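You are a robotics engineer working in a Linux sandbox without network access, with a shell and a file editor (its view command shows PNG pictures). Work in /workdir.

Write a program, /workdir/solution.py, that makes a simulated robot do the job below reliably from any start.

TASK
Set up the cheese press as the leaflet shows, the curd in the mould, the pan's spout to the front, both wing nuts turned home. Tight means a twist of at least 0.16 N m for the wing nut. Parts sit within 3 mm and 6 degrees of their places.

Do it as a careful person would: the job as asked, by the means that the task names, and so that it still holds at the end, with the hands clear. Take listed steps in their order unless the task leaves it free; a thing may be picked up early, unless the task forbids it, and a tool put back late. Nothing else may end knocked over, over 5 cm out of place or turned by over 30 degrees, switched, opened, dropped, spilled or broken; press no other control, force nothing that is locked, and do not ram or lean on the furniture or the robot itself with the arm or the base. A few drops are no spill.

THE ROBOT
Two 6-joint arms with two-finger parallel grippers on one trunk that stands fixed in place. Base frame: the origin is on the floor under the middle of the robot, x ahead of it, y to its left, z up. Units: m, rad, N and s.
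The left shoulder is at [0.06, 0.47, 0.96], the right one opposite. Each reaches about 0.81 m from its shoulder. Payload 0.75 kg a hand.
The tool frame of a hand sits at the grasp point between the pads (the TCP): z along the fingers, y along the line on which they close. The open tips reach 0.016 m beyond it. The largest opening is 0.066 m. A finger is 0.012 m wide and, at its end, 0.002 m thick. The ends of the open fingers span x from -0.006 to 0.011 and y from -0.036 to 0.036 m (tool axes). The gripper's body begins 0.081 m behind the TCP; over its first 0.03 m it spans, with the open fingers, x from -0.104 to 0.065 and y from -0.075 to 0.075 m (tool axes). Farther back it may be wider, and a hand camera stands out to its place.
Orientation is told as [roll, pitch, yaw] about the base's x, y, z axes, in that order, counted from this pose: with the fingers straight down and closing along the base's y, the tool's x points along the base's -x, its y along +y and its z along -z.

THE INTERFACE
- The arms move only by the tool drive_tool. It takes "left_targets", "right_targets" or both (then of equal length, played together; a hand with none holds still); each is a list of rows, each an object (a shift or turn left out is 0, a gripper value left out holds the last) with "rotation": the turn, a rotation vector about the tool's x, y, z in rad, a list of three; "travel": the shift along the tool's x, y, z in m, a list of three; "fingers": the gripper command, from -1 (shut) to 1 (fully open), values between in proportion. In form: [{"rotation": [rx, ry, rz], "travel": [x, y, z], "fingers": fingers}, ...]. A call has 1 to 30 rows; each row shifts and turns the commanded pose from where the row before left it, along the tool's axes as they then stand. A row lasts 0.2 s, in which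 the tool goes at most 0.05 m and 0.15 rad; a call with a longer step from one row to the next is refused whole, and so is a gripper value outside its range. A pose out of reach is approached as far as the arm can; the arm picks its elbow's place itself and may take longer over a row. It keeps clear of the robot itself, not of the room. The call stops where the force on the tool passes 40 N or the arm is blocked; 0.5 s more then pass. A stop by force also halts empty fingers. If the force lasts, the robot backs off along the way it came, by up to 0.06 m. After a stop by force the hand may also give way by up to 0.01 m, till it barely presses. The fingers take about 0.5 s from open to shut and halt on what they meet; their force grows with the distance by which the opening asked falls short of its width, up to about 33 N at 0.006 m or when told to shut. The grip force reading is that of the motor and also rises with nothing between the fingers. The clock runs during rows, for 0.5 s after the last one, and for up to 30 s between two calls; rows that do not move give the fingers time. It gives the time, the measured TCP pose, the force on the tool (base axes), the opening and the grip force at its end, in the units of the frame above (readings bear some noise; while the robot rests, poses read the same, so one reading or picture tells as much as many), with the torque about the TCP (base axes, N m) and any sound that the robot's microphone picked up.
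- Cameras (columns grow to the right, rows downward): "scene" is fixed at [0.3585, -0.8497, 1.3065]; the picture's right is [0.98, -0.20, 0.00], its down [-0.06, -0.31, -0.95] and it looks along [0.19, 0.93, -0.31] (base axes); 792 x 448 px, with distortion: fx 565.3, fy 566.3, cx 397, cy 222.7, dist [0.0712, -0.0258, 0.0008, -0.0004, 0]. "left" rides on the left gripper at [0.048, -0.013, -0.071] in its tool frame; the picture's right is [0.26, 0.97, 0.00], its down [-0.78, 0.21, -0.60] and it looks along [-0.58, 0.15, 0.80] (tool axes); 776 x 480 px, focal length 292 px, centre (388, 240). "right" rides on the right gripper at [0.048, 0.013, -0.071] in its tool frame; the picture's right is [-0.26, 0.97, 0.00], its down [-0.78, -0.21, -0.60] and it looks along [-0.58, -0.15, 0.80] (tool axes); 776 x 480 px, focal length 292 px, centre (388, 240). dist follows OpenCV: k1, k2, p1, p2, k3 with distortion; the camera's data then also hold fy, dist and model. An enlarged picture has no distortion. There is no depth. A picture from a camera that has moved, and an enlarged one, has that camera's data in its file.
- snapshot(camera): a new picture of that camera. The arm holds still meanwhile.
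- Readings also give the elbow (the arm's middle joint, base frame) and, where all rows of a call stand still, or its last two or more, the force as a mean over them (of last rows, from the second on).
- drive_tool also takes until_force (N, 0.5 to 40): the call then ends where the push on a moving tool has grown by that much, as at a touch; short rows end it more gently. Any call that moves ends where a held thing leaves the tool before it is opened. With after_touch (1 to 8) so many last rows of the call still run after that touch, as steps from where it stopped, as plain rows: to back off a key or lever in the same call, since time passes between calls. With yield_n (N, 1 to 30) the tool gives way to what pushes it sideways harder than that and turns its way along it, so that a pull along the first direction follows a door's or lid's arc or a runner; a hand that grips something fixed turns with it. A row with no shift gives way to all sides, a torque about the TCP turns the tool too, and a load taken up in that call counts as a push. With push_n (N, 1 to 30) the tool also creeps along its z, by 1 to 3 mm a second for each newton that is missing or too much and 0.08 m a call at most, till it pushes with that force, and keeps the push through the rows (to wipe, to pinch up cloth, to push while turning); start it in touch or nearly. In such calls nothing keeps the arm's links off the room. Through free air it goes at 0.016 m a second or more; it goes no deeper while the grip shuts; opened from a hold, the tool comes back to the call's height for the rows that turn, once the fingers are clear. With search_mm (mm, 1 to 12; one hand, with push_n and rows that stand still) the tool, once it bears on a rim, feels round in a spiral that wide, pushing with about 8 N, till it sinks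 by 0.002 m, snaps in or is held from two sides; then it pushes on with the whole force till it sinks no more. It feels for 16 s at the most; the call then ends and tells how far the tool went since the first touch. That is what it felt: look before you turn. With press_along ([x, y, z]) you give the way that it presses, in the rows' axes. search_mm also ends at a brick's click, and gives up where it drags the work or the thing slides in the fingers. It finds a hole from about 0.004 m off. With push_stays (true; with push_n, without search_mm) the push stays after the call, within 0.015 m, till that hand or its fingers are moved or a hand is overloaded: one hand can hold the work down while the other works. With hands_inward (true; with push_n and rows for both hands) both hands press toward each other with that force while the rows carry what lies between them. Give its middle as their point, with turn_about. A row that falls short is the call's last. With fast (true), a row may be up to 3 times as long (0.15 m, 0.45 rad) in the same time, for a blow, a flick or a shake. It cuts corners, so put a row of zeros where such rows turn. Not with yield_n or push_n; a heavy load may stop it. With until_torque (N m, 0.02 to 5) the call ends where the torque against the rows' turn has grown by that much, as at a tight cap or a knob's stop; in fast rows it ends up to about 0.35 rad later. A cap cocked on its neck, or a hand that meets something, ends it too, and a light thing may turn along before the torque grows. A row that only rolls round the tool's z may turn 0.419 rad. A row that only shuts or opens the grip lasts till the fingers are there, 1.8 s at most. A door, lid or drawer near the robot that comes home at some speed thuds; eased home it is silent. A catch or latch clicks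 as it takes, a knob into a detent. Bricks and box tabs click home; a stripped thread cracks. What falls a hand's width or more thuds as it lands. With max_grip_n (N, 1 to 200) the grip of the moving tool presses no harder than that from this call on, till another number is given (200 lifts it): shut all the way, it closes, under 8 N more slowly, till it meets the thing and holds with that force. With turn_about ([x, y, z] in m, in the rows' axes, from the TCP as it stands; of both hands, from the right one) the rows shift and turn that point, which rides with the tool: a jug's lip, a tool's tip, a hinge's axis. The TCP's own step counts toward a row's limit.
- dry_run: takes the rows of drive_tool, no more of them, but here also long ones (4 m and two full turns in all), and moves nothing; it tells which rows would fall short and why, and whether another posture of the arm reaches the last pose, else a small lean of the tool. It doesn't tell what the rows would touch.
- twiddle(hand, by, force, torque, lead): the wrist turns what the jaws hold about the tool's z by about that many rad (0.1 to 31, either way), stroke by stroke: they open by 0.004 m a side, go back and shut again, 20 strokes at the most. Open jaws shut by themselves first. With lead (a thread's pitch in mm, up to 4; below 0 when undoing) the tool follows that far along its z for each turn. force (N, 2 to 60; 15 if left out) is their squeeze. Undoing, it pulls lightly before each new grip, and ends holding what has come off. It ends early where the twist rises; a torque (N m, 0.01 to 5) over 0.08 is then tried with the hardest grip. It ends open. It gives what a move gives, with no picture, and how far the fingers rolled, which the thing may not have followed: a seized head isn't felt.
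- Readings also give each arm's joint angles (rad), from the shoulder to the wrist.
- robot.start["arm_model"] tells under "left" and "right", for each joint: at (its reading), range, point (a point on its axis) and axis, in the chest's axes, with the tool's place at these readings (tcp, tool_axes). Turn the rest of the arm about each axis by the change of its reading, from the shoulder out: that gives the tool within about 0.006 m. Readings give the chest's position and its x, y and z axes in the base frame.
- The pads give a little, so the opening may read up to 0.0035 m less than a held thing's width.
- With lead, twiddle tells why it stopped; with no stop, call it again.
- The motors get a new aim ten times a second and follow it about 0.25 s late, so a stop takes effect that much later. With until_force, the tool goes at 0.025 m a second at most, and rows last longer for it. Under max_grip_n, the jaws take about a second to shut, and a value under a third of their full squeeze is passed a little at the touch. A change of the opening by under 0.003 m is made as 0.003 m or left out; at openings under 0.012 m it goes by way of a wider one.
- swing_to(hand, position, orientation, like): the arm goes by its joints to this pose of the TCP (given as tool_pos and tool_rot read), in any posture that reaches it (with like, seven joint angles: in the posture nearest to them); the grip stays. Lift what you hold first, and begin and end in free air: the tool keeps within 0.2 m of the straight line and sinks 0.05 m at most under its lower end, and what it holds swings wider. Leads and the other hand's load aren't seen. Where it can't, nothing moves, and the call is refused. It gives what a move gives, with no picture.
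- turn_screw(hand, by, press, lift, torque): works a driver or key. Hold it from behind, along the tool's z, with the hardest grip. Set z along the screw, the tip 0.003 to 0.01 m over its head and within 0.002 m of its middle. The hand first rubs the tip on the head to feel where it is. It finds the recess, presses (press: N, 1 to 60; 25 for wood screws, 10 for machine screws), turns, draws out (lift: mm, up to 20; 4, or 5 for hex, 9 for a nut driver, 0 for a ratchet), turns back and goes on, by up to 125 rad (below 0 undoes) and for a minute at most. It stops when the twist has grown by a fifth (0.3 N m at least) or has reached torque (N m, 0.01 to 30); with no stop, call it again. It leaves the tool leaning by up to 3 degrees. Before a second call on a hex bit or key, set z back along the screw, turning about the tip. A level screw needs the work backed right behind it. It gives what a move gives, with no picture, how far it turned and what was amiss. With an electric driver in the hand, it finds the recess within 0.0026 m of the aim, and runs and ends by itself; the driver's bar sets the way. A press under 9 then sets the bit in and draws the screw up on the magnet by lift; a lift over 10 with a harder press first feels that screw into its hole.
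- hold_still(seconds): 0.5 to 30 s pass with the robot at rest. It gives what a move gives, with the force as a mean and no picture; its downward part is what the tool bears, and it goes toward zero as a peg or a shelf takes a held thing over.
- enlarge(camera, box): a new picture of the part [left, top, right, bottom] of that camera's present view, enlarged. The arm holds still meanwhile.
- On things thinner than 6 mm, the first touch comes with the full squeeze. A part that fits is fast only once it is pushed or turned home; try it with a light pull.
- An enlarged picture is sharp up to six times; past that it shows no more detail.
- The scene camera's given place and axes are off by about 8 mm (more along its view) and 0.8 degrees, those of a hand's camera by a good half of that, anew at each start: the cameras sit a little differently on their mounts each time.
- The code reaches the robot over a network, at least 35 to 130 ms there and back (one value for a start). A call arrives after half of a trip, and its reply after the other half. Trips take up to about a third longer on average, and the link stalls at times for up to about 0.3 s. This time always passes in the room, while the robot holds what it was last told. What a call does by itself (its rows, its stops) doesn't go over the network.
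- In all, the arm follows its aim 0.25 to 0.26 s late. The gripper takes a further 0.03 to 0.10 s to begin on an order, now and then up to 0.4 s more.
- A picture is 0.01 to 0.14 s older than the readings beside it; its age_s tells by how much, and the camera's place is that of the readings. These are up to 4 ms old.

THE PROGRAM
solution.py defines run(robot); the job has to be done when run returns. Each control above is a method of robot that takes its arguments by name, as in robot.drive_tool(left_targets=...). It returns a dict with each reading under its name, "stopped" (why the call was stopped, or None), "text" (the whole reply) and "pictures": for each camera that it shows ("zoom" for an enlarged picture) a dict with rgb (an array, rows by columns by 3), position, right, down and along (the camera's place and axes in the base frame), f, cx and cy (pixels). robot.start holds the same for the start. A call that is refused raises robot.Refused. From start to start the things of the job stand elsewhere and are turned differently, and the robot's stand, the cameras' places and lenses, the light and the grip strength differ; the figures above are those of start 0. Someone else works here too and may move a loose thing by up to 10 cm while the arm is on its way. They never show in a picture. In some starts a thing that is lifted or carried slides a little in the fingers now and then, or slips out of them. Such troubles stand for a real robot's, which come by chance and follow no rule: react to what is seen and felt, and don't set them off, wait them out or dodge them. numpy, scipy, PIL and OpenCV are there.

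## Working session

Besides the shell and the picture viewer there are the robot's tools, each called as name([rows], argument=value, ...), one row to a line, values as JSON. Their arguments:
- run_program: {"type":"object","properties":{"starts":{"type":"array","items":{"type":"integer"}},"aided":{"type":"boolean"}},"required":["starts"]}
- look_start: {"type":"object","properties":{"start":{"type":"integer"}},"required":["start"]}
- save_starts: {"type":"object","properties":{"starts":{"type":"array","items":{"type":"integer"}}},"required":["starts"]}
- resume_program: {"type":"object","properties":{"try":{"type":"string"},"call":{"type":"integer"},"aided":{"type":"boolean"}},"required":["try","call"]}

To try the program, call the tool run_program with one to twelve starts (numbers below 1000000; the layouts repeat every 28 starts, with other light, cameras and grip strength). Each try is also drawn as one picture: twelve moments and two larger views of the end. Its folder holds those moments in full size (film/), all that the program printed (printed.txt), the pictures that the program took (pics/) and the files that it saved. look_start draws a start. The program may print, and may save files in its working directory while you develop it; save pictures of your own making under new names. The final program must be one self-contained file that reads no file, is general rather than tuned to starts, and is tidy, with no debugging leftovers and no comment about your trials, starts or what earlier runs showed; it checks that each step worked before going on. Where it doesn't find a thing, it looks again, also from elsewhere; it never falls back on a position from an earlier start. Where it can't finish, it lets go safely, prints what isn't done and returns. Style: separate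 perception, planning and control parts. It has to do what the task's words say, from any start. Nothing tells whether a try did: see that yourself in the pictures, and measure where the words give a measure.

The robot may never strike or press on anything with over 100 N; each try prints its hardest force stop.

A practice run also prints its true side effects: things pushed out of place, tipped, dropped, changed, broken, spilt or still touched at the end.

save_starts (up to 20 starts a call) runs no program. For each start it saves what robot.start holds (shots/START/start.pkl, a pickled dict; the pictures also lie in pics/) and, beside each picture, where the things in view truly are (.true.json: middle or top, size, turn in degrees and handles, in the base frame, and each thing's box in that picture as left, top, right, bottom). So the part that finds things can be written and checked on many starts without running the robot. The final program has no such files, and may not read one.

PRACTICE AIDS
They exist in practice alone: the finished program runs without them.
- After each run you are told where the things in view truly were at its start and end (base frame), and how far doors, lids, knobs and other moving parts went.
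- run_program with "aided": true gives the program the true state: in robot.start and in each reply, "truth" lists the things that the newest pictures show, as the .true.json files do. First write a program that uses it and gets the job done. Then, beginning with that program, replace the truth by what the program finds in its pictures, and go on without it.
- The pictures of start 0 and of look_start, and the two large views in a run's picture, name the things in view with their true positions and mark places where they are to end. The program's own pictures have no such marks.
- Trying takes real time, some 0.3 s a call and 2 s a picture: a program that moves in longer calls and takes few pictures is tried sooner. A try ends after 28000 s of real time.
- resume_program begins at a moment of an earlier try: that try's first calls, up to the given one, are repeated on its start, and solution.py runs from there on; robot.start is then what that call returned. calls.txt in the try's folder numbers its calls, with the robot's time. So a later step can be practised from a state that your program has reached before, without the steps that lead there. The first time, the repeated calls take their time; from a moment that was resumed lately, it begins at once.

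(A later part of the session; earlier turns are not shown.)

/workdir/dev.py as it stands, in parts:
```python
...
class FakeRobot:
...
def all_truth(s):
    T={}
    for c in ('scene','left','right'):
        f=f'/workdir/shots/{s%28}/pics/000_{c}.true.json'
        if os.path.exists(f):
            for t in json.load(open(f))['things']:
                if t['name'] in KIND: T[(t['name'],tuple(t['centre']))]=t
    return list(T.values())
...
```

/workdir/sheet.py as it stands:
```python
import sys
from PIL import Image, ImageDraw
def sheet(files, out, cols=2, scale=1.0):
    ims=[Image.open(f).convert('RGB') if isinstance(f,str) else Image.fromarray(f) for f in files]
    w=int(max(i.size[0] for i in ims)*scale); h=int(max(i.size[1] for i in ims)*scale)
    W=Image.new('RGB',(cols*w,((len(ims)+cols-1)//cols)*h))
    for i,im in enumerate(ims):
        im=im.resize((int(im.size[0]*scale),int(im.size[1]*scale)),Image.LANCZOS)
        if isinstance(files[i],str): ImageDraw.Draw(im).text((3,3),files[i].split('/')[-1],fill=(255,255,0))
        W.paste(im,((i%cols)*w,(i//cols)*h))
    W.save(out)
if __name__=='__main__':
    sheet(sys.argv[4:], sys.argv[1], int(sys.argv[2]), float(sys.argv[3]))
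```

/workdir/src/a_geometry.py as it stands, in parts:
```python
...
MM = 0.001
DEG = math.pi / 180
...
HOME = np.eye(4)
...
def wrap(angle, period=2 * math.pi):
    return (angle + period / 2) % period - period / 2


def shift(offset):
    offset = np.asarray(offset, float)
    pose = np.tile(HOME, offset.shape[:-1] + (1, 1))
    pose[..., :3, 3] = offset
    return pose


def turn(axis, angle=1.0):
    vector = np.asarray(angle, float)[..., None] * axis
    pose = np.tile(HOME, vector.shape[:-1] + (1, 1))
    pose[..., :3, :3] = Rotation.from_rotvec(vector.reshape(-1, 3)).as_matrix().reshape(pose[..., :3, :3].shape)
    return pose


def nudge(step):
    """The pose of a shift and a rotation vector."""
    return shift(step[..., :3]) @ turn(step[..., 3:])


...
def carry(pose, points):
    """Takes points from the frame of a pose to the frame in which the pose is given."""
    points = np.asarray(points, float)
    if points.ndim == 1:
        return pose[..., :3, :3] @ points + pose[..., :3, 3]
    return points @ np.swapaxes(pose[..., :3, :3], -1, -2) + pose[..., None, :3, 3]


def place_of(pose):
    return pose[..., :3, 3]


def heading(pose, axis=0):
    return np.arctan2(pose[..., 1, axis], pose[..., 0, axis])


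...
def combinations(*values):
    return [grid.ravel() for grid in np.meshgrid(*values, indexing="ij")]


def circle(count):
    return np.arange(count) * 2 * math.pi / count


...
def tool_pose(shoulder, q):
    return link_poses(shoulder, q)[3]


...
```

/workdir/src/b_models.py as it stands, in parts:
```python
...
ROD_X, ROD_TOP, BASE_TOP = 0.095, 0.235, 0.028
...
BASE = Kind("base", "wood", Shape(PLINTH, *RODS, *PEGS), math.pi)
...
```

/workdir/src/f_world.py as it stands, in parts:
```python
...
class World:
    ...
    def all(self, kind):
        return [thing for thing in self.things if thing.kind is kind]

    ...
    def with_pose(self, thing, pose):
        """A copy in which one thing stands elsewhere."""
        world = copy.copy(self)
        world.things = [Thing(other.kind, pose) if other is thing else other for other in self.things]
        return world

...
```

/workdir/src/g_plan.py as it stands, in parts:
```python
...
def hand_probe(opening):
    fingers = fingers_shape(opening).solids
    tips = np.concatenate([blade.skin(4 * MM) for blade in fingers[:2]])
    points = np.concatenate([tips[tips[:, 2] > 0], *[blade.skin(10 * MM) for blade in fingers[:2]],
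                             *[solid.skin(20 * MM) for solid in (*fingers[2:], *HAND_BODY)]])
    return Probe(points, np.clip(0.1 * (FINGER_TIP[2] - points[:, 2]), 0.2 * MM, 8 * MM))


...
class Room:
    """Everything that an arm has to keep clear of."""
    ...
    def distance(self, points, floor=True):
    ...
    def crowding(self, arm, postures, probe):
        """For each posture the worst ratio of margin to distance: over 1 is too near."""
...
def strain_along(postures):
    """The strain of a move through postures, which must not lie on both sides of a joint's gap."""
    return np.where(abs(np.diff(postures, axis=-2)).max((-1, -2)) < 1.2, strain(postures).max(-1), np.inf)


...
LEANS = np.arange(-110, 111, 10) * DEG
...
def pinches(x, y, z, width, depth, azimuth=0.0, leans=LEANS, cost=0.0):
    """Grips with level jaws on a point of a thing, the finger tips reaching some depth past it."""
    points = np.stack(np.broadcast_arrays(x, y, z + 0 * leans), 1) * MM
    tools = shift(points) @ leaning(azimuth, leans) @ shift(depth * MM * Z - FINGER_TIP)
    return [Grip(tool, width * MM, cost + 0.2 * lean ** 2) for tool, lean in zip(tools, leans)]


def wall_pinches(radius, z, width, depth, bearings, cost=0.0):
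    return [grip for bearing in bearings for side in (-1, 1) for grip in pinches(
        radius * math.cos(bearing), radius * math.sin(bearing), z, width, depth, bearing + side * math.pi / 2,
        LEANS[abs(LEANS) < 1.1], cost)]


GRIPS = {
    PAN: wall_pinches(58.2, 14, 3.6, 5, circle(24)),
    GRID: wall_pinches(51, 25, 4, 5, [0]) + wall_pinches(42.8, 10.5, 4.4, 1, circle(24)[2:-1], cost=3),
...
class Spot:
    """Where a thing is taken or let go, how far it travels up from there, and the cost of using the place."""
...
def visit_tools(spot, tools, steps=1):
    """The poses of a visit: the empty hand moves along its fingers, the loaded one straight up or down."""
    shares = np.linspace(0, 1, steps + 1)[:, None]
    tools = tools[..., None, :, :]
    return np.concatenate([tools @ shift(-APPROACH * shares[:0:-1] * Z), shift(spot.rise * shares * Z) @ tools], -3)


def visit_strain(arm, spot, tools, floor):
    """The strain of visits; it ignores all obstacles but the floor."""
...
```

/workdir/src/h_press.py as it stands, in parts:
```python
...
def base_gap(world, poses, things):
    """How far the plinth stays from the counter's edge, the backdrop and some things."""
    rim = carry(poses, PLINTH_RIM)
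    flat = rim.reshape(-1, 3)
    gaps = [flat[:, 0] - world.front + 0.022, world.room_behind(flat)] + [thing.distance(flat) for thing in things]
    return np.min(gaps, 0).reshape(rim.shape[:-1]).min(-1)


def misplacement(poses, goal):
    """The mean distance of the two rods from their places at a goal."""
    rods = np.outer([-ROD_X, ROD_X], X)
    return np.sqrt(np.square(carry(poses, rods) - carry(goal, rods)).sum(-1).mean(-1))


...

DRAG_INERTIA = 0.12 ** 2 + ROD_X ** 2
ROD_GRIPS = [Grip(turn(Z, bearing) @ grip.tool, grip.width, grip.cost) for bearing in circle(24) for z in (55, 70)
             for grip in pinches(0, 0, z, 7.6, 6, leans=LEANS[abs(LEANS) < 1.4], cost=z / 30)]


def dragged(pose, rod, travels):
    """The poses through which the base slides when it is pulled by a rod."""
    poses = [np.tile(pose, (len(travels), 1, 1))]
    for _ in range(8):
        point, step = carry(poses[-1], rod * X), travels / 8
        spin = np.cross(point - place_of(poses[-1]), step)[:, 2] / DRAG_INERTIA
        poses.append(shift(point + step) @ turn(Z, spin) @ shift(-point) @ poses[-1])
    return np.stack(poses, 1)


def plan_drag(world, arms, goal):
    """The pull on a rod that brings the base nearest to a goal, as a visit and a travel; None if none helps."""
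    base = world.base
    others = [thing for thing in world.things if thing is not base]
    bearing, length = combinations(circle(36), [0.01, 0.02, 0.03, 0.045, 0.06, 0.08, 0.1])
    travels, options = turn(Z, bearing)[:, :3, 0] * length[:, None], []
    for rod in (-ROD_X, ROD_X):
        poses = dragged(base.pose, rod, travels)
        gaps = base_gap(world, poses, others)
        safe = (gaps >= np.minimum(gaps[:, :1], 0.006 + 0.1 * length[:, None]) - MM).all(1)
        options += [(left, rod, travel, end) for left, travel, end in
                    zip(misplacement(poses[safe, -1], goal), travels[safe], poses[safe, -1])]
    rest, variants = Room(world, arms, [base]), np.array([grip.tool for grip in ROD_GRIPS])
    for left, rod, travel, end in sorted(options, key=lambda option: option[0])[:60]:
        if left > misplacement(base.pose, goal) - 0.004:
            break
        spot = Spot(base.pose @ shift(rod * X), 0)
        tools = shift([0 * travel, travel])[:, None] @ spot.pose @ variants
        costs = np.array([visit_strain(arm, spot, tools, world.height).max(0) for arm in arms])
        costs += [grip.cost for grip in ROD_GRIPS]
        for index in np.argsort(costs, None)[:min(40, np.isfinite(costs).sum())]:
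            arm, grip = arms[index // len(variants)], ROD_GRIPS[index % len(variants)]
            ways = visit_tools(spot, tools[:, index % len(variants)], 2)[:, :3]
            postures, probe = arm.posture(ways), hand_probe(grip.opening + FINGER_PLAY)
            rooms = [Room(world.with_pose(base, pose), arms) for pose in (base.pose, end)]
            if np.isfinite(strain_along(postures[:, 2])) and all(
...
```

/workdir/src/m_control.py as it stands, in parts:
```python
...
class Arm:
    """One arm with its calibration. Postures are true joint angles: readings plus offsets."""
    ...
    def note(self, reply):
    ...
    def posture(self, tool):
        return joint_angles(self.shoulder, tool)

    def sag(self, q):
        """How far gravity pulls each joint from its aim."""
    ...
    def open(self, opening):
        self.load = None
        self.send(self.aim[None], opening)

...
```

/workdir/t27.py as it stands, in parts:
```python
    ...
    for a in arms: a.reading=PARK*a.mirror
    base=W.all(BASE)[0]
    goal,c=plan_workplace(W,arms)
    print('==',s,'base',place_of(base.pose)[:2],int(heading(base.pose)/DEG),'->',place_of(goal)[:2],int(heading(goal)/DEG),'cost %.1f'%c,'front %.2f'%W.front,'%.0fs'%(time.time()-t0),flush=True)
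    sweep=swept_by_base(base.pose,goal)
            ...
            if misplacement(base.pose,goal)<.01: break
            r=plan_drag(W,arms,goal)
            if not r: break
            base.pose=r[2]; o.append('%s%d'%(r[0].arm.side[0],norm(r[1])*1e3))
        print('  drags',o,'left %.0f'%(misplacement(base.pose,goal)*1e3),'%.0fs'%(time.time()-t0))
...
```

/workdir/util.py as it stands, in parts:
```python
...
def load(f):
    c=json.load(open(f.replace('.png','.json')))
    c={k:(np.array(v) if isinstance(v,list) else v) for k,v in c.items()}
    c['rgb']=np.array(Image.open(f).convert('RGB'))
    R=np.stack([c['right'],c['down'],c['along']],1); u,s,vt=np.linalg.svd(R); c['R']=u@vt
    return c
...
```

View /tmp/a.png

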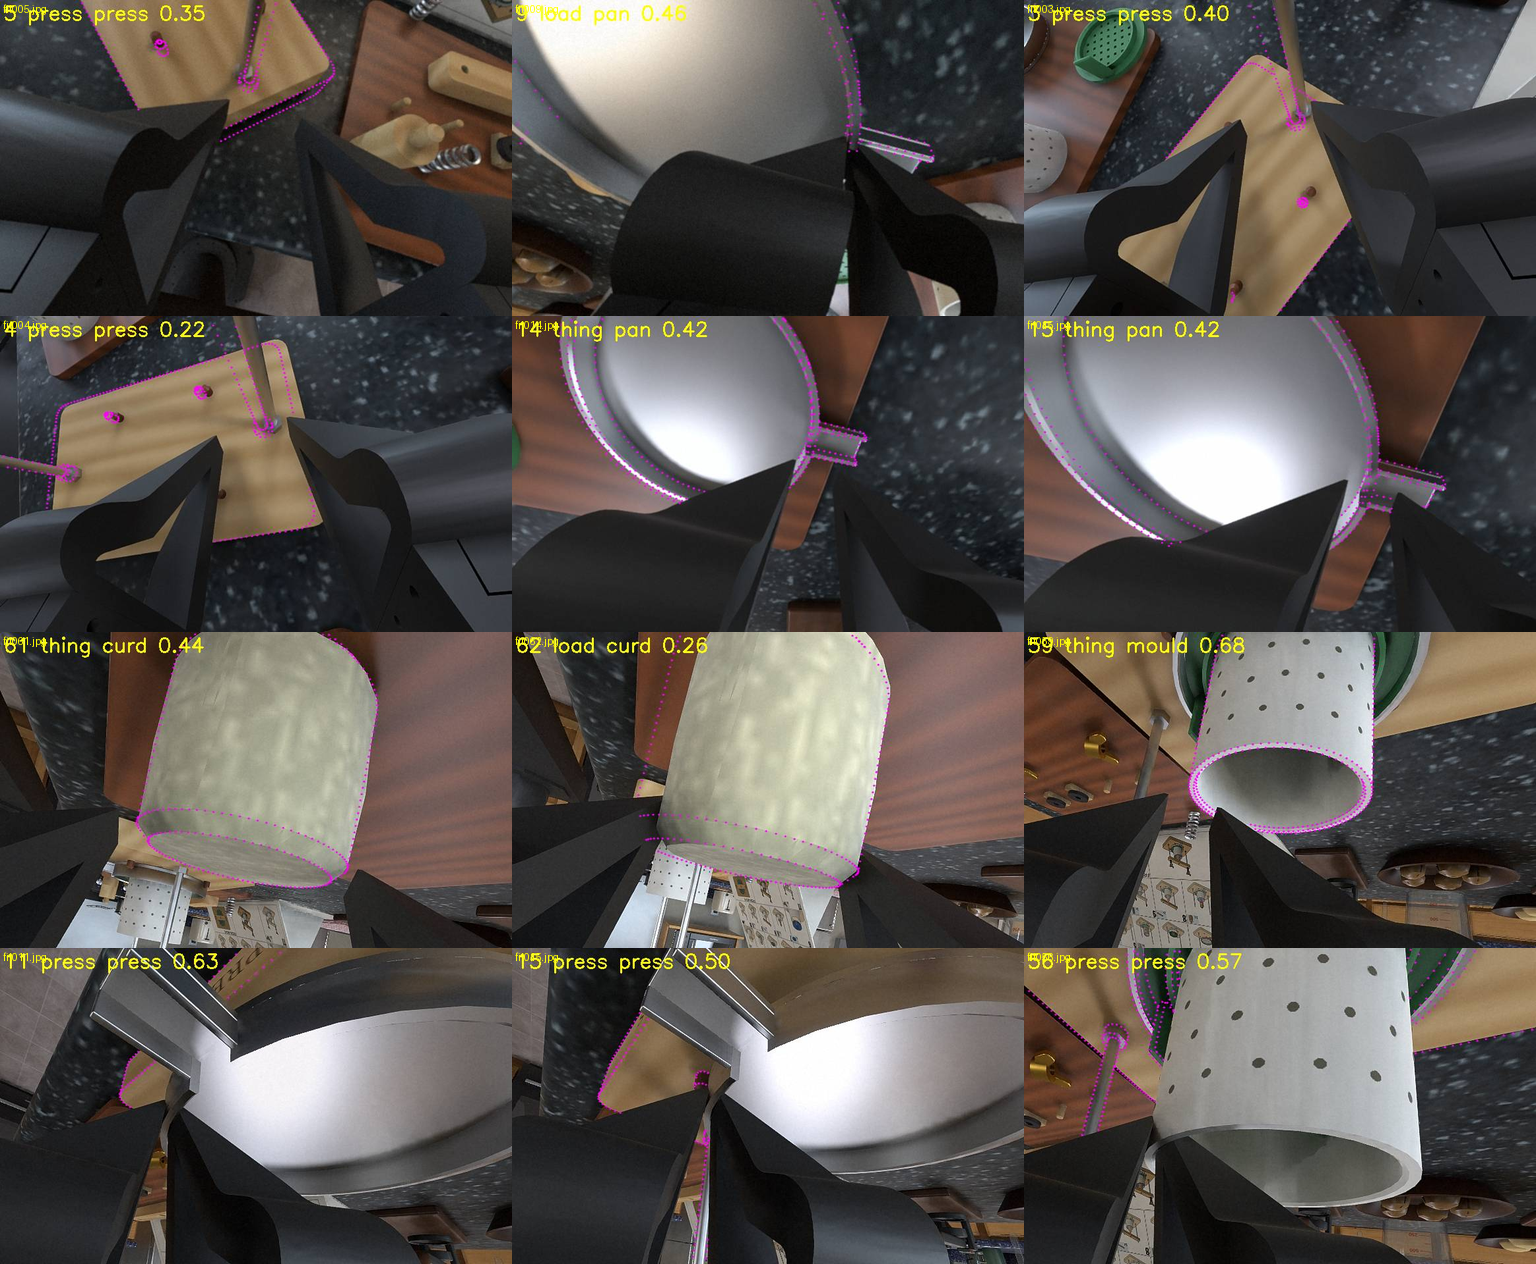

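```bash
cd /workdir && cat > t28.py <<'E'
exec(open('dev.py').read())
rows=[]
for run in sys.argv[1:]:
    s=int(run.split('start')[-1]); rb=FakeRobot(s); log=pickle.load(open(f'runs/{run}/log.pkl','rb')); arms={k:Arm(rb,k) for k in ('left','right')}
    for e in log:
        if e['name']=='swing_to':
            a=arms[e['kw']['hand']]; a.aim=np.delete(e['kw']['like'],2)*a.mirror; a.note(e); a.t=e['time_s']
        elif e['name']=='drive_tool':
            k='left' if 'left_targets' in e['kw'] else 'right'; a=arms[k]; T=tool_pose(a.shoulder,a.aim); A=[a.aim]
            for r in e['kw'][k+'_targets']: T=T@nudge(np.r_[r['travel'],r['rotation']]); A.append(a.posture(T))
            q0=a.reading; a.note(e); a.aim=A[-1]
            if norm(A[-1]-A[0])>1e-6 and len(A)<31: rows.append(dict(s=s,n=e['n'],side=k,aim0=A[0],aim=a.aim,q0=q0,q=a.reading,sag=a.sag(a.reading),rows=len(A)-1,w=a.opening))
pickle.dump(rows,open('/tmp/rows.pkl','wb'))
np.set_printoptions(precision=1,suppress=True,linewidth=200)
for r in rows:
    if r['s']==3 and 40<r['n']<122 and abs(r['q']-r['q0']).max()<.1: print(r['n'],r['rows'],'daim',(r['aim']-r['aim0'])*1e3,'dq',(r['q']-r['q0'])*1e3,'res',(r['q']-r['aim']-r['sag'])*1e3)
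E
python3 t28.py 020_start3 020_start5 020_start6 020_start2 020_start4
```

```text
45 2 daim [ -9.4  10.   26.7   9.3 -41.7  10.3] dq [ -8.3  11.5  26.2  -1.9 -41.6  13.1] res [  6.  -10.9  -2.4 -11.5   0.8   0.5]
46 2 daim [ -2.1 -31.8 -20.7   6.    9.2 -10.7] dq [ -4.3   1.5 -14.   11.7  13.3 -12.2] res [ 3.9 22.4  4.3 -5.7  4.9 -1.1]
47 2 daim [  5.5  -3.2  21.7  -3.4 -13.4  12.6] dq [ -0.2  -2.   10.7   1.1 -13.9   8.3] res [-1.8 23.7 -6.7 -1.3  4.4 -5.4]
49 2 daim [ -6.8  -8.8   6.8  10.    7.9 -26.2] dq [ -0.7 -10.3  10.1   8.9  -0.8 -18.2] res [ 4.2 22.3 -3.4 -2.2 -4.3  2.6]
50 2 daim [  2.1  14.7 -19.7  -4.    1.6   3.9] dq [ 0.1  0.  -9.1 -0.5  7.1  0.2] res [ 2.2  7.6  7.2  1.2  1.2 -1.1]
51 2 daim [ -2.9  -0.   19.8  -1.2 -10.1  -0.3] dq [ -0.3  -2.3  15.2  -1.7 -16.4  -1.5] res [ 4.8  5.3  2.6  0.7 -5.1 -2.3]
53 6 daim [  2.2  22.7  23.2   0.8 -29.4   6.2] dq [  0.    5.7  20.4  -4.1 -22.    8. ] res [  2.6 -11.7  -0.2  -4.3   2.3  -0.5]
55 2 daim [-0.   1.1  5.   1.3 -6.3 -8.1] dq [-0.4  3.3 -0.9  1.5 -2.  -6.5] res [ 2.3 -9.6 -6.1 -4.   6.6  1.1]
61 5 daim [ -7.   17.   59.9  11.3 -73.5 -59.8] dq [ -0.9  24.7  53.7   9.3 -69.4 -63. ] res [  6.1 -12.7  -2.1  -3.   -1.3   5.2]
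63 2 daim [  9.9  15.8  33.3   0.3 -49.7  16.1] dq [  1.6  14.5  30.5   5.  -46.1  10.9] res [ -2.2 -14.1  -4.9   1.7   2.2   0.1]
64 2 daim [ -2.7 -14.1 -19.2  -5.4   2.8 -10.5] dq [-0.4  1.3 -5.5 -0.1 -0.7 -9.7] res [ 0.   1.2  8.7  7.1 -1.3  0.8]
70 5 daim [ -3.9  37.1  61.2  -0.8 -76.7 -12.1] dq [ -0.1  17.9  49.8   0.9 -63.2 -18.2] res [  3.1  -4.5 -15.1   0.7  11.7   3.9]
71 2 daim [  2.1 -22.2  18.6   0.6 -25.2  -3.7] dq [  0.5 -12.   23.9  -0.3 -32.   -5.7] res [ 1.5  5.9 -9.8 -0.2  4.8  1.9]
79 5 daim [-28.5  -9.7  49.7  -5.4 -41.6  16.9] dq [-27.7 -12.7  57.   -5.6 -49.4  16.8] res [ 4.  16.7 -7.2  3.8 -1.2 -7.8]
80 2 daim [ -0.9  -2.2 -17.8   4.6  10.4   2.2] dq [ -0.9  -0.7 -13.2   0.5  13.6   8.3] res [ 4.1 18.2 -2.7 -0.3  1.9 -1.8]
81 2 daim [  2.1  -1.8  23.    0.  -12.6 -10.7] dq [ -0.1  -2.   14.8   0.7 -10.9  -6.4] res [  1.8  18.  -10.9   0.4   3.7   2.6]
83 5 daim [ -0.5 -38.8 -55.2 -16.   56.6 -64.5] dq [ -0.2 -32.6 -46.7 -11.9  51.  -69.9] res [ 1.4 24.1 -2.3  5.  -1.7 -4.5]
89 2 daim [ -6.8 -40.9  54.9  12.6 -28.7 -36.5] dq [ -1.4 -17.2  75.9  17.  -37.2 -47.1] res [ 2.3 15.9  6.1  4.1  1.3 -8.5]
90 2 daim [  2.6  16.8 -23.  -14.9   5.8  14. ] dq [ -0.   -1.1  -8.  -13.6  -2.7  13.1] res [-0.3 -2.  21.1  5.3 -7.3 -9.4]
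91 2 daim [ 0.1 17.4 -3.9 12.5  2.4 -8.4] dq [-0.1  2.  -8.6  5.2  4.4 -7.6] res [ -0.6 -17.4  16.5  -2.   -5.3  -8.6]
93 2 daim [  3.8   7.6 -12.6 -11.5   5.8  15.5] dq [ 0.4  4.2 -2.8 -3.6  1.  13.2] res [ -4.  -20.9  26.3   5.9 -10.1 -10.9]
94 2 daim [ 0.7  2.  -5.4 10.6  2.8 -9.8] dq [  0.8   8.8 -18.7   4.5  10.   -8.6] res [ -3.9 -14.2  12.9  -0.1  -2.9  -9.7]
96 7 daim [ -2.6 -37.5  64.8   9.4 -32.1 -31.4] dq [ -0.2  -1.6  40.9   4.2 -20.7 -20.6] res [ -1.5  21.7 -11.   -5.3   8.7   1.1]
98 2 daim [  3.8   2.3  14.6  -1.1 -10.6 -14.7] dq [  0.3  -0.8  17.8   5.1 -12.1 -17.7] res [-5.  18.6 -7.8  0.8  7.2 -1.8]
100 6 daim [-72.4 -70.4  53.5   3.1  75.5 -17.5] dq [-62.7 -69.2  54.5   0.7  63.8 -14.1] res [ 5.2 20.1 -7.1 -1.6 -4.5  2.4]
104 5 daim [-37.2  76.8  13.5 -10.2 -79.6   6.5] dq [-22.5  63.4  16.  -20.8 -80.2  22.3] res [  0.3 -11.1   3.   -1.5  -3.2  -2.7]
106 5 daim [-18.3  52.6 -15.8 -20.5 -56.6  17.3] dq [-14.5  56.4  -4.9 -18.7 -54.2  17.5] res [ 4.1 -8.1 14.   0.5 -0.7 -2.5]
107 2 daim [-1.  -7.7 -3.3  5.7  9.9 -8.9] dq [ -3.   -0.3  -2.8   8.6  -0.8 -11.7] res [  2.1  -0.7  14.5   3.4 -11.4  -5.3]
109 5 daim [  1.8 -39.6 -75.4  62.8  97.2 -76.7] dq [ -1.3 -32.5 -71.1  57.7  97.4 -70.9] res [-1.1  7.  16.4 -2.2 -7.7  4.2]
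114 2 daim [ -2.9   3.8  48.7  17.  -37.7 -24.9] dq [ -7.   10.5  20.3  19.2 -17.2 -30.8] res [ 0.  -9.6 -3.4  3.6  2.8 -7.6]
115 2 daim [  6.5 -31.8 -20.   -6.8   8.9  14. ] dq [  6.   -3.2  -4.5 -14.3   2.3  20.1] res [-0.5 19.1 12.1 -4.  -3.9 -1.5]
116 2 daim [ -7.1  -1.    8.2   9.1  -8.6 -13.2] dq [ -1.   -2.6   1.8   8.9  -8.5 -10.9] res [ 5.7 17.5  5.7 -4.2 -3.8  0.8]
118 2 daim [-1.2 29.5 -8.9 -4.6 11.9  9.4] dq [-1.8  1.  -4.3 -0.6  9.9  7. ] res [  5.  -11.1  10.4  -0.1  -5.7  -1.6]
119 2 daim [  2.3 -14.4  18.7   1.7  -9.9 -10.8] dq [ 0.3 -1.4 10.9 -1.2 -7.5 -3.5] res [ 3.   2.   2.6 -3.  -3.3  5.7]
120 2 daim [ -0.4  15.3 -21.8   2.4  10.7  -0.7] dq [ 0.3  1.5 -9.7 -0.8  8.2  1.2] res [  3.7 -11.9  14.7  -6.2  -5.9   7.7]
```

```bash
cd /workdir && cat > t29.py <<'E'
exec(open('dev.py').read())
rows=pickle.load(open('/tmp/rows.pkl','rb'))
for key in sorted({(r['s'],r['side']) for r in rows}):
    R=[r for r in rows if (r['s'],r['side'])==key]
    if len(R)<12: continue
    print(key,len(R))
    dq=np.array([r['q']-r['q0'] for r in R]); da=np.array([r['aim']-r['aim0'] for r in R]); sag=np.array([r['sag'] for r in R]); res=np.array([r['q']-r['aim']-r['sag'] for r in R]); n=np.array([r['rows'] for r in R])
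    for j in range(6):
        m=(abs(dq[:,j])>.004)&(dq[:,j]*da[:,j]>0)&(n<9); d=np.sign(dq[m,j]); f=Arm.FRICTION[j]+Arm.FRICTION_BY_LOAD[j]*abs(sag[m,j])
        A=np.c_[np.ones(m.sum())*1e-3,-d*f]; x=np.linalg.lstsq(A,res[m,j],rcond=None)[0]; e=res[m,j]-A@x
        print('  j%d n%d bias %.1f k %.2f (f %.1f) rms %.1f  sagrange %.0f..%.0f'%(j,m.sum(),x[0],x[1],f.mean()*1e3,1.48e3*np.median(abs(e)),sag[:,j].min()*1e3,sag[:,j].max()*1e3))
E
python3 t29.py
```

```text
(2, 'left') 15
  j0 n6 bias -1.1 k 0.49 (f 2.5) rms 0.6  sagrange 0..0
  j1 n8 bias 3.5 k 1.15 (f 14.4) rms 2.8  sagrange -1..22
  j2 n8 bias -1.0 k 0.58 (f 8.5) rms 5.8  sagrange 8..9
  j3 n6 bias 1.8 k -0.01 (f 3.5) rms 3.3  sagrange -7..2
  j4 n8 bias 1.8 k 0.80 (f 2.5) rms 4.8  sagrange -0..1
  j5 n7 bias 1.0 k 0.82 (f 4.0) rms 3.9  sagrange -0..0
(3, 'left') 68
  j0 n20 bias 1.4 k 0.96 (f 2.5) rms 2.4  sagrange 0..0
  j1 n32 bias 2.8 k 1.06 (f 12.2) rms 4.0  sagrange -1..22
  j2 n50 bias 1.7 k 0.83 (f 8.5) rms 6.4  sagrange 7..9
  j3 n36 bias 0.1 k 0.29 (f 3.1) rms 3.2  sagrange -8..7
  j4 n46 bias -0.1 k 0.69 (f 3.2) rms 5.1  sagrange -2..2
  j5 n50 bias -1.2 k 0.19 (f 4.0) rms 4.4  sagrange -0..0
(5, 'left') 54
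  j0 n21 bias 0.5 k 0.39 (f 2.5) rms 1.7  sagrange 0..0
  j1 n25 bias 1.0 k 0.93 (f 11.6) rms 3.0  sagrange -1..21
  j2 n38 bias 0.1 k 0.86 (f 8.5) rms 3.2  sagrange 8..9
  j3 n16 bias 1.8 k 0.54 (f 2.6) rms 3.4  sagrange -8..1
  j4 n39 bias 2.8 k 1.06 (f 2.8) rms 4.0  sagrange -0..2
  j5 n31 bias 0.3 k 0.34 (f 4.0) rms 3.8  sagrange -0..0
(6, 'left') 33
  j0 n9 bias 0.5 k 1.18 (f 2.5) rms 1.5  sagrange 0..0
  j1 n19 bias 0.2 k 1.08 (f 13.9) rms 7.2  sagrange -1..22
  j2 n26 bias 0.0 k 1.00 (f 8.5) rms 5.7  sagrange 8..9
  j3 n15 bias 1.1 k 0.24 (f 3.0) rms 2.0  sagrange -8..6
  j4 n20 bias 0.1 k 1.04 (f 2.7) rms 4.7  sagrange -1..1
  j5 n20 bias -0.5 k 0.24 (f 4.0) rms 3.3  sagrange -0..0
```

```bash
cd /workdir && python3 - <<'E'
import re
def sub(f,a,b,cnt=1):
    s=open(f).read(); assert a in s,(f,a); open(f,'w').write(s.replace(a,b) if cnt==0 else s.replace(a,b,cnt))
s=open('src/h_press.py').read()
i=s.index('DRAG_INERTIA =')
s=s[:i]+'''DRAG_INERTIA = 0.12 ** 2 + ROD_X ** 2
ROD_OPENING = 0.036


@functools.cache
def rod_grips(rod):
    """Tool poses at the foot of a rod that the hand gets to without touching the base."""
    tools = np.array([grip.tool for z in (55, 70) for grip in pinches(0, 0, z, 7.6, 6, leans=LEANS[abs(LEANS) < 1.4])])
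    tools = (shift(rod * X) @ turn(Z, circle(24))[:, None] @ tools).reshape(-1, 4, 4)
    probe, ways = hand_probe(ROD_OPENING), visit_tools(Spot(HOME, 0), tools, 2)[:, :3]
    return tools[[(BASE.shape.distance(carry(way, probe.points).reshape(-1, 3)) * 0.7 > np.tile(probe.margins, 3)).all()
                  for way in ways]]


def dragged(pose, rod, travels):
    """The poses through which the base slides when it is pulled by a rod."""
    poses = [np.tile(pose, (len(travels), 1, 1))]
    for _ in range(8):
        point, step = carry(poses[-1], rod * X), travels / 8
        spin = np.cross(point - place_of(poses[-1]), step)[:, 2] / DRAG_INERTIA
        poses.append(shift(point + step) @ turn(Z, spin) @ shift(-point) @ poses[-1])
    return np.stack(poses, 1)


@dataclass
class Pull:
    """An arm's grip on a rod, given in the frame of the base, and the way that it pulls."""
    arm: "Arm"
    rod: float
    grip: np.ndarray
    travel: np.ndarray


def plan_pull(world, arms, goal):
    """The pull that brings the base nearest to a goal; None if none helps."""
    base, spot, probe = world.base, Spot(world.base.pose, 0), hand_probe(ROD_OPENING)
    others, before = [thing for thing in world.things if thing is not base], Room(world, arms)
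    bearing, length = combinations(circle(36), [0.012, 0.02, 0.03, 0.045, 0.06, 0.08, 0.1])
    travels, options = turn(Z, bearing)[:, :3, 0] * length[:, None], []
    for rod in (-ROD_X, ROD_X):
        poses = dragged(base.pose, rod, travels)
        gaps = base_gap(world, poses, others)
        safe = (gaps >= np.minimum(gaps[:, :1], 0.006 + 0.1 * length[:, None]) - MM).all(1)
        options += [(left, rod, travel, end) for left, travel, end in
                    zip(misplacement(poses[safe, -1], goal), travels[safe], poses[safe, -1])]
    for left, rod, travel, end in sorted(options, key=lambda option: option[0])[:60]:
        if left > misplacement(base.pose, goal) - 0.003:
            break
        tools = shift([0 * travel, travel])[:, None] @ base.pose @ rod_grips(rod)
        costs = np.array([visit_strain(arm, spot, tools, world.height).max(0) for arm in arms]) + 30 * rod_grips(rod)[:, 2, 3]
        after = Room(world.with_pose(base, end), arms)
        for rank in np.argsort(costs, None)[:min(15, np.isfinite(costs).sum())]:
            side, index = np.unravel_index(rank, costs.shape)
            first, last = postures = arms[side].posture(visit_tools(spot, tools[:, index], 2)[:, :3])
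            if (np.isfinite(strain_along(postures[:, 2])) and before.crowding(arms[side], first, probe).max() < 0.8
                    and after.crowding(arms[side], last, probe).max() < 0.8):
                return Pull(arms[side], rod, rod_grips(rod)[index], travel)
    return None
'''
open('src/h_press.py','w').write(s)
sub('src/g_plan.py','PAN: wall_pinches(58.2, 14, 3.6, 5, circle(24)),','PAN: wall_pinches(58.2, 14, 3.6, 5, np.arange(-45, 226, 15) * DEG),')
sub('t27.py','''r=plan_drag(W,arms,goal)
            if not r: break
            base.pose=r[2]; o.append('%s%d'%(r[0].arm.side[0],norm(r[1])*1e3))''','''r=plan_pull(W,arms,goal)
            if not r: break
            base.pose=dragged(base.pose,r.rod,r.travel[None])[0,-1]; o.append('%s%d'%(r.arm.side[0],norm(r.travel)*1e3))''')
sub('t27.py','''    base=W.all(BASE)[0]
''','''    base=W.all(BASE)[0]
    tb=[t for t in all_truth(s) if t['name']=='press base'][0]; base.pose=shift(place_of(base.pose))@turn(Z,heading(base.pose)+(0 if abs(wrap(heading(base.pose)-tb['yaw']*DEG))<1.5 else math.pi))
''')
E
(python3 t27.py 0 2 4 6 8 10 12 14 16 18 20 22 24 26 > /tmp/p0.txt 2>&1 &) ; (python3 t27.py 1 3 5 7 9 11 13 15 17 19 21 23 25 27 > /tmp/p1.txt 2>&1 &) ; sleep 200; cat /tmp/p0.txt /tmp/p1.txt | cut -c1-170
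```

```text
== 0 base [0.56 0.15] -113 -> [0.48 0.13] -98 cost 22.8 front 0.37 7s
  drags ['l100', 'l30'] left 3 15s
   pan ['l l40 c0.0', 'l l40 c0.5'] [1, 4] 0+4s
   grid ['l l40 c0.0', 'l l40 c0.1'] [3, 4] 0+8s
   mould ['l l19 c0.0', 'l l20 c0.1'] [2, 2] 0+2s
   curd ['l l29 c0.0', 'l l30 c0.1 d35'] [3, 3] 7+2s
   follower ['l l29 c0.0', 'l l30 c0.1'] [3, 3] 0+2s
   pusher ['l l49 c0.4', 'l l50 c0.0'] [3, 3] 0+5s
   TROUBLE bar no way to bring the bar to its place 3s
   spring ['l l59 c1.6', 'l l60 c0.0'] [2, 3] 0+2s
   spring ['r l-26 c0.0', 'r l70 c0.3'] [1, 2] 0+1s
   washer ['r l20 c0.0', 'r l20@(40,-2) c0.1', 'l l40@(40,-2) c0.1', 'l l40 c0.0'] [1, 2, 2, 3] 35+2s
   washer ['r l20 c0.0', 'r l20@(40,-9) c0.0', 'l l50@(40,-9) c0.1', 'l l50 c0.1'] [1, 2, 3, 2] 52+2s
   nut ['r l1 c0.0', 'r l0@(47,-16) c0.1', 'l l60@(47,-16) c1.6', 'l l-30 c0.4'] [2, 1, 3, 3] 2+2s
   nut ['r l60 c0.3', 'r l60 c0.4'] [2, 3] 0+1s
   strokes left 45.0 280.0 0.0
   strokes left 65.0 260.0 0.5
== 2 base [0.57 0.11] -90 -> [0.41 0.11] -120 cost 14.6 front 0.28 11s
  drags ['l100', 'l100', 'l44'] left 6 11s
   pan ['l l-10 c0.2', 'l l-10 c0.1'] [1, 3] 1+5s
   grid ['l l10 c0.0', 'l l9 c0.2 d5'] [3, 4] 1+6s
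   mould ['l l9 c0.0', 'l l9 c0.0'] [3, 3] 0+1s
== 1 base [0.54 0.09] -178 -> [0.38 0.03] -88 cost 12.2 front 0.28 7s
  clear pusher ['l l42 c0.0', 'l l-50 c0.1'] 2s
  drags ['l100', 'l80', 'l80', 'r45', 'l30', 'r30', 'l44', 'r30', 'l29'] left 11 41s
   pan ['l l40 c0.4', 'l l40 c0.0'] [1, 3] 1+6s
   grid ['l l19 c0.0', 'l l20 c0.0 d5'] [3, 3] 1+6s
   mould ['l l19 c0.0', 'l l20 c0.1'] [2, 4] 0+4s
   curd ['l l29 c0.0', 'l l30 c0.2 d35'] [3, 3] 7+1s
   follower ['l l25 c0.0', 'l l30 c0.1'] [3, 3] 0+3s
   pusher ['l l30 c0.0', 'l l30 c0.2'] [3, 3] 0+2s
   bar ['r l50 c0.1', 'r l50 c0.3 d20'] [1, 2] 0+1s
   TROUBLE spring no free way for the left arm 8s
   spring ['r l39 c0.0', 'r l40 c0.0'] [3, 3] 0+2s
   TROUBLE washer no free way for the left arm 49s
   washer ['r l40 c0.0', 'r l40 c0.0'] [2, 3] 0+0s
   nut ['r l-10 c0.0', 'r l80 c0.1'] [1, 2] 0+0s
   nut ['r l40 c0.0', 'r l40 c0.0'] [2, 2] 0+1s
   strokes left 45.0 260.0 0.0
   strokes right 55.0 0.0 0.0
== 3 base [ 0.51 -0.04] -90 -> [ 0.41 -0.06] 0 cost 16.1 front 0.28 9s
  drags ['l100', 'l60', 'r45', 'l30', 'l20'] left 60 23s
   pan ['l l20 c0.2', 'l l20 c0.5'] [1, 2] 1+1s
   grid ['l l39 c0.0', 'l l40 c0.5 d5'] [2, 2] 0+1s
   mould ['l l40 c0.0', 'l l40 c0.4'] [2, 3] 0+1s
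   curd ['l l59 c0.1', 'l l60 c0.2 d35'] [2, 3] 4+2s
   follower ['l l59 c0.4', 'l l60 c0.3'] [3, 2] 0+0s
   pusher ['r l30 c0.0', 'r l30 c0.0'] [1, 2] 0+0s
   TROUBLE bar no way to bring the bar to its place 3s
   spring ['r l49 c0.1', 'r l50 c0.0'] [2, 2] 0+2s
   spring ['r l49 c0.1', 'r l50 c0.0'] [3, 2] 0+0s
   washer ['r l40 c0.2', 'r l40 c0.2'] [2, 3] 0+0s
   washer ['r l50 c0.2', 'r l50 c0.0'] [2, 2] 0+0s
   nut ['r l-39 c0.2', 'r l50 c0.0'] [1, 3] 0+1s
   nut ['r l20 c0.6', 'r l-70 c0.1'] [3, 3] 0+2s
```

```bash
cd /workdir && sleep 420; cat /tmp/p0.txt /tmp/p1.txt | grep -E "==|TROUBLE|drags|clear|@|Error" | cut -c1-150
```

```text
== 0 base [0.56 0.15] -113 -> [0.48 0.13] -98 cost 22.8 front 0.37 7s
  drags ['l100', 'l30'] left 3 15s
   TROUBLE bar no way to bring the bar to its place 3s
   washer ['r l20 c0.0', 'r l20@(40,-2) c0.1', 'l l40@(40,-2) c0.1', 'l l40 c0.0'] [1, 2, 2, 3] 35+2s
   washer ['r l20 c0.0', 'r l20@(40,-9) c0.0', 'l l50@(40,-9) c0.1', 'l l50 c0.1'] [1, 2, 3, 2] 52+2s
   nut ['r l1 c0.0', 'r l0@(47,-16) c0.1', 'l l60@(47,-16) c1.6', 'l l-30 c0.4'] [2, 1, 3, 3] 2+2s
== 2 base [0.57 0.11] -90 -> [0.41 0.11] -120 cost 14.6 front 0.28 11s
  drags ['l100', 'l100', 'l44'] left 6 11s
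   TROUBLE spring no free way for the right arm 4s
   washer ['r l0 c0.0', 'r l0@(34,-9) c0.0', 'l l40@(34,-9) c0.0', 'l l40 c0.0'] [2, 2, 2, 2] 67+3s
   nut ['r l-40 c0.0', 'r l50@(33,-10) c0.1', 'l l50@(33,-10) c0.1', 'l l50 c0.0'] [1, 2, 3, 3] 1+2s
== 4 base [ 0.58 -0.12] 173 -> [ 0.42 -0.1 ] -171 cost 9.9 front 0.27 8s
  drags ['r100', 'r59', 'r20'] left 8 7s
== 6 base [0.58 0.16] 178 -> [0.38 0.16] -91 cost 21.4 front 0.29 7s
  clear grid ['l l10 c0.0', 'l l9 c0.0'] 1s
  clear pusher ['l l42 c0.9', 'l l-49 c0.1 d0'] 3s
  drags ['l99', 'l79', 'l60', 'l29', 'l20', 'l44', 'l30', 'l29', 'l30', 'l45'] left 19 34s
   TROUBLE mould no free way for the left arm 7s
   bar ['r l-30 c0.3', 'r l-30@(31,-15) c0.0', 'l l40@(31,-15) c0.0', 'l l40 c0.3 d20'] [1, 3, 2, 3] 3+5s
   spring ['r l10 c0.0', 'r l9@(30,-2) c0.2', 'l l20@(30,-2) c0.3', 'l l20 c0.0'] [2, 2, 3, 3] 6+6s
   washer ['r l0 c0.3', 'r l0@(36,-8) c0.0', 'l l40@(36,-8) c0.0', 'l l40 c0.0'] [2, 1, 3, 2] 90+4s
   nut ['r l49 c0.1', 'r l-39@(39,-11) c0.0', 'l l50@(39,-11) c0.1', 'l l50 c0.0'] [2, 2, 2, 2] 3+3s
== 8 base [0.49 0.12] -89 -> [0.41 0.1 ] 0 cost 22.6 front 0.28 9s
  drags ['l100', 'l30', 'r45', 'l30', 'l20', 'l30', 'l44', 'l29', 'l30', 'l12'] left 11 40s
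   bar ['r l29 c0.0', 'r l30@(40,-6) c0.1', 'l l40@(40,-6) c0.0', 'l l40 c0.3 d20'] [1, 2, 4, 2] 4+6s
   washer ['r l0 c0.0', 'r l0@(35,-8) c0.0', 'l l50@(35,-8) c0.0', 'l l50 c0.0'] [1, 2, 2, 2] 74+2s
== 10 base [0.48 0.16] -154 -> [0.38 0.12] -94 cost 19.2 front 0.28 12s
== 1 base [0.54 0.09] -178 -> [0.38 0.03] -88 cost 12.2 front 0.28 7s
  clear pusher ['l l42 c0.0', 'l l-50 c0.1'] 2s
  drags ['l100', 'l80', 'l80', 'r45', 'l30', 'r30', 'l44', 'r30', 'l29'] left 11 41s
   TROUBLE spring no free way for the left arm 8s
   TROUBLE washer no free way for the left arm 49s
== 3 base [ 0.51 -0.04] -90 -> [ 0.41 -0.06] 0 cost 16.1 front 0.28 9s
  drags ['l100', 'l60', 'r45', 'l30', 'l20'] left 60 23s
   TROUBLE bar no way to bring the bar to its place 3s
== 5 base [0.53 0.13] -83 -> [0.41 0.13] -83 cost 22.2 front 0.32 9s
  drags ['l100', 'l100'] left 9 7s
   TROUBLE bar no way to bring the bar to its place 2s
   TROUBLE spring no free way for the left arm 4s
   TROUBLE washer no free way for the left arm 44s
   TROUBLE nut no free way for the left arm 6s
== 7 base [ 0.44 -0.01] -5 -> [ 0.38 -0.01] -95 cost 9.3 front 0.28 5s
  clear spring ['r l10 c0.0', 'r l9 c0.0'] 3s
  drags ['r60', 'l80', 'l44', 'r20', 'l45', 'r60', 'l29', 'r30', 'l20'] left 8 25s
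== 9 base [0.44 0.14] 154 -> [0.38 0.14] 94 cost 19.5 front 0.27 8s
  drags ['l45', 'l20', 'l45', 'l29', 'l20', 'l29', 'l45', 'l20'] left 7 30s
   bar ['r l19 c0.0', 'r l20@(37,-5) c0.2', 'l l-19@(37,-5) c0.2', 'l l-20 c0.5 d5'] [1, 2, 2, 2] 4+4s
   spring ['r l0 c0.0', 'r l0@(28,-4) c0.0', 'l l20@(28,-4) c0.0', 'l l20 c0.0'] [2, 2, 3, 3] 6+3s
   washer ['r l10 c0.0', 'r l9@(35,-3) c0.0', 'l l30@(35,-3) c0.0', 'l l30 c0.0'] [1, 2, 3, 2] 89+4s
   nut ['r l19 c0.0', 'r l20@(37,-8) c0.1', 'l l40@(37,-8) c0.0', 'l l40 c0.0'] [2, 2, 2, 2] 2+4s
== 11 base [0.53 0.09] 31 -> [0.47 0.09] 46 cost 25.0 front 0.33 9s
  drags ['l80'] left 7 4s
   pan ['l l10 c0.0', 'l l9@(53,49) c0.0', 'l l20@(53,49) c0.0', 'l l20 c0.4'] [1, 1, 1, 3] 4+4s
   grid ['l l33 c0.0', 'l l39@(61,65) c0.0', 'l l40@(61,65) c0.0', 'l l39 c0.1'] [2, 2, 2, 2] 5+8s
   bar ['r l49 c0.3', 'r l50@(61,-33) c0.1', 'r l59@(61,-33) c0.3', 'r l59 c1.5 d15'] [1, 1, 2, 3] 3+1s
   TROUBLE spring no free way for the right arm 6s
   spring ['r l29 c0.0', 'r l30@(40,-8) c0.0', 'l l59@(40,-8) c0.1', 'l l59 c0.0'] [2, 2, 3, 3] 7+7s
   washer ['r l10 c0.0', 'r l9@(35,-10) c0.0', 'l l50@(35,-10) c0.1', 'l l50 c0.0'] [1, 2, 3, 3] 63+2s
   nut ['r l55 c0.2', 'r l-39@(35,-6) c0.1', 'l l50@(35,-6) c0.9', 'l l50 c0.0'] [2, 2, 3, 3] 2+3s
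```

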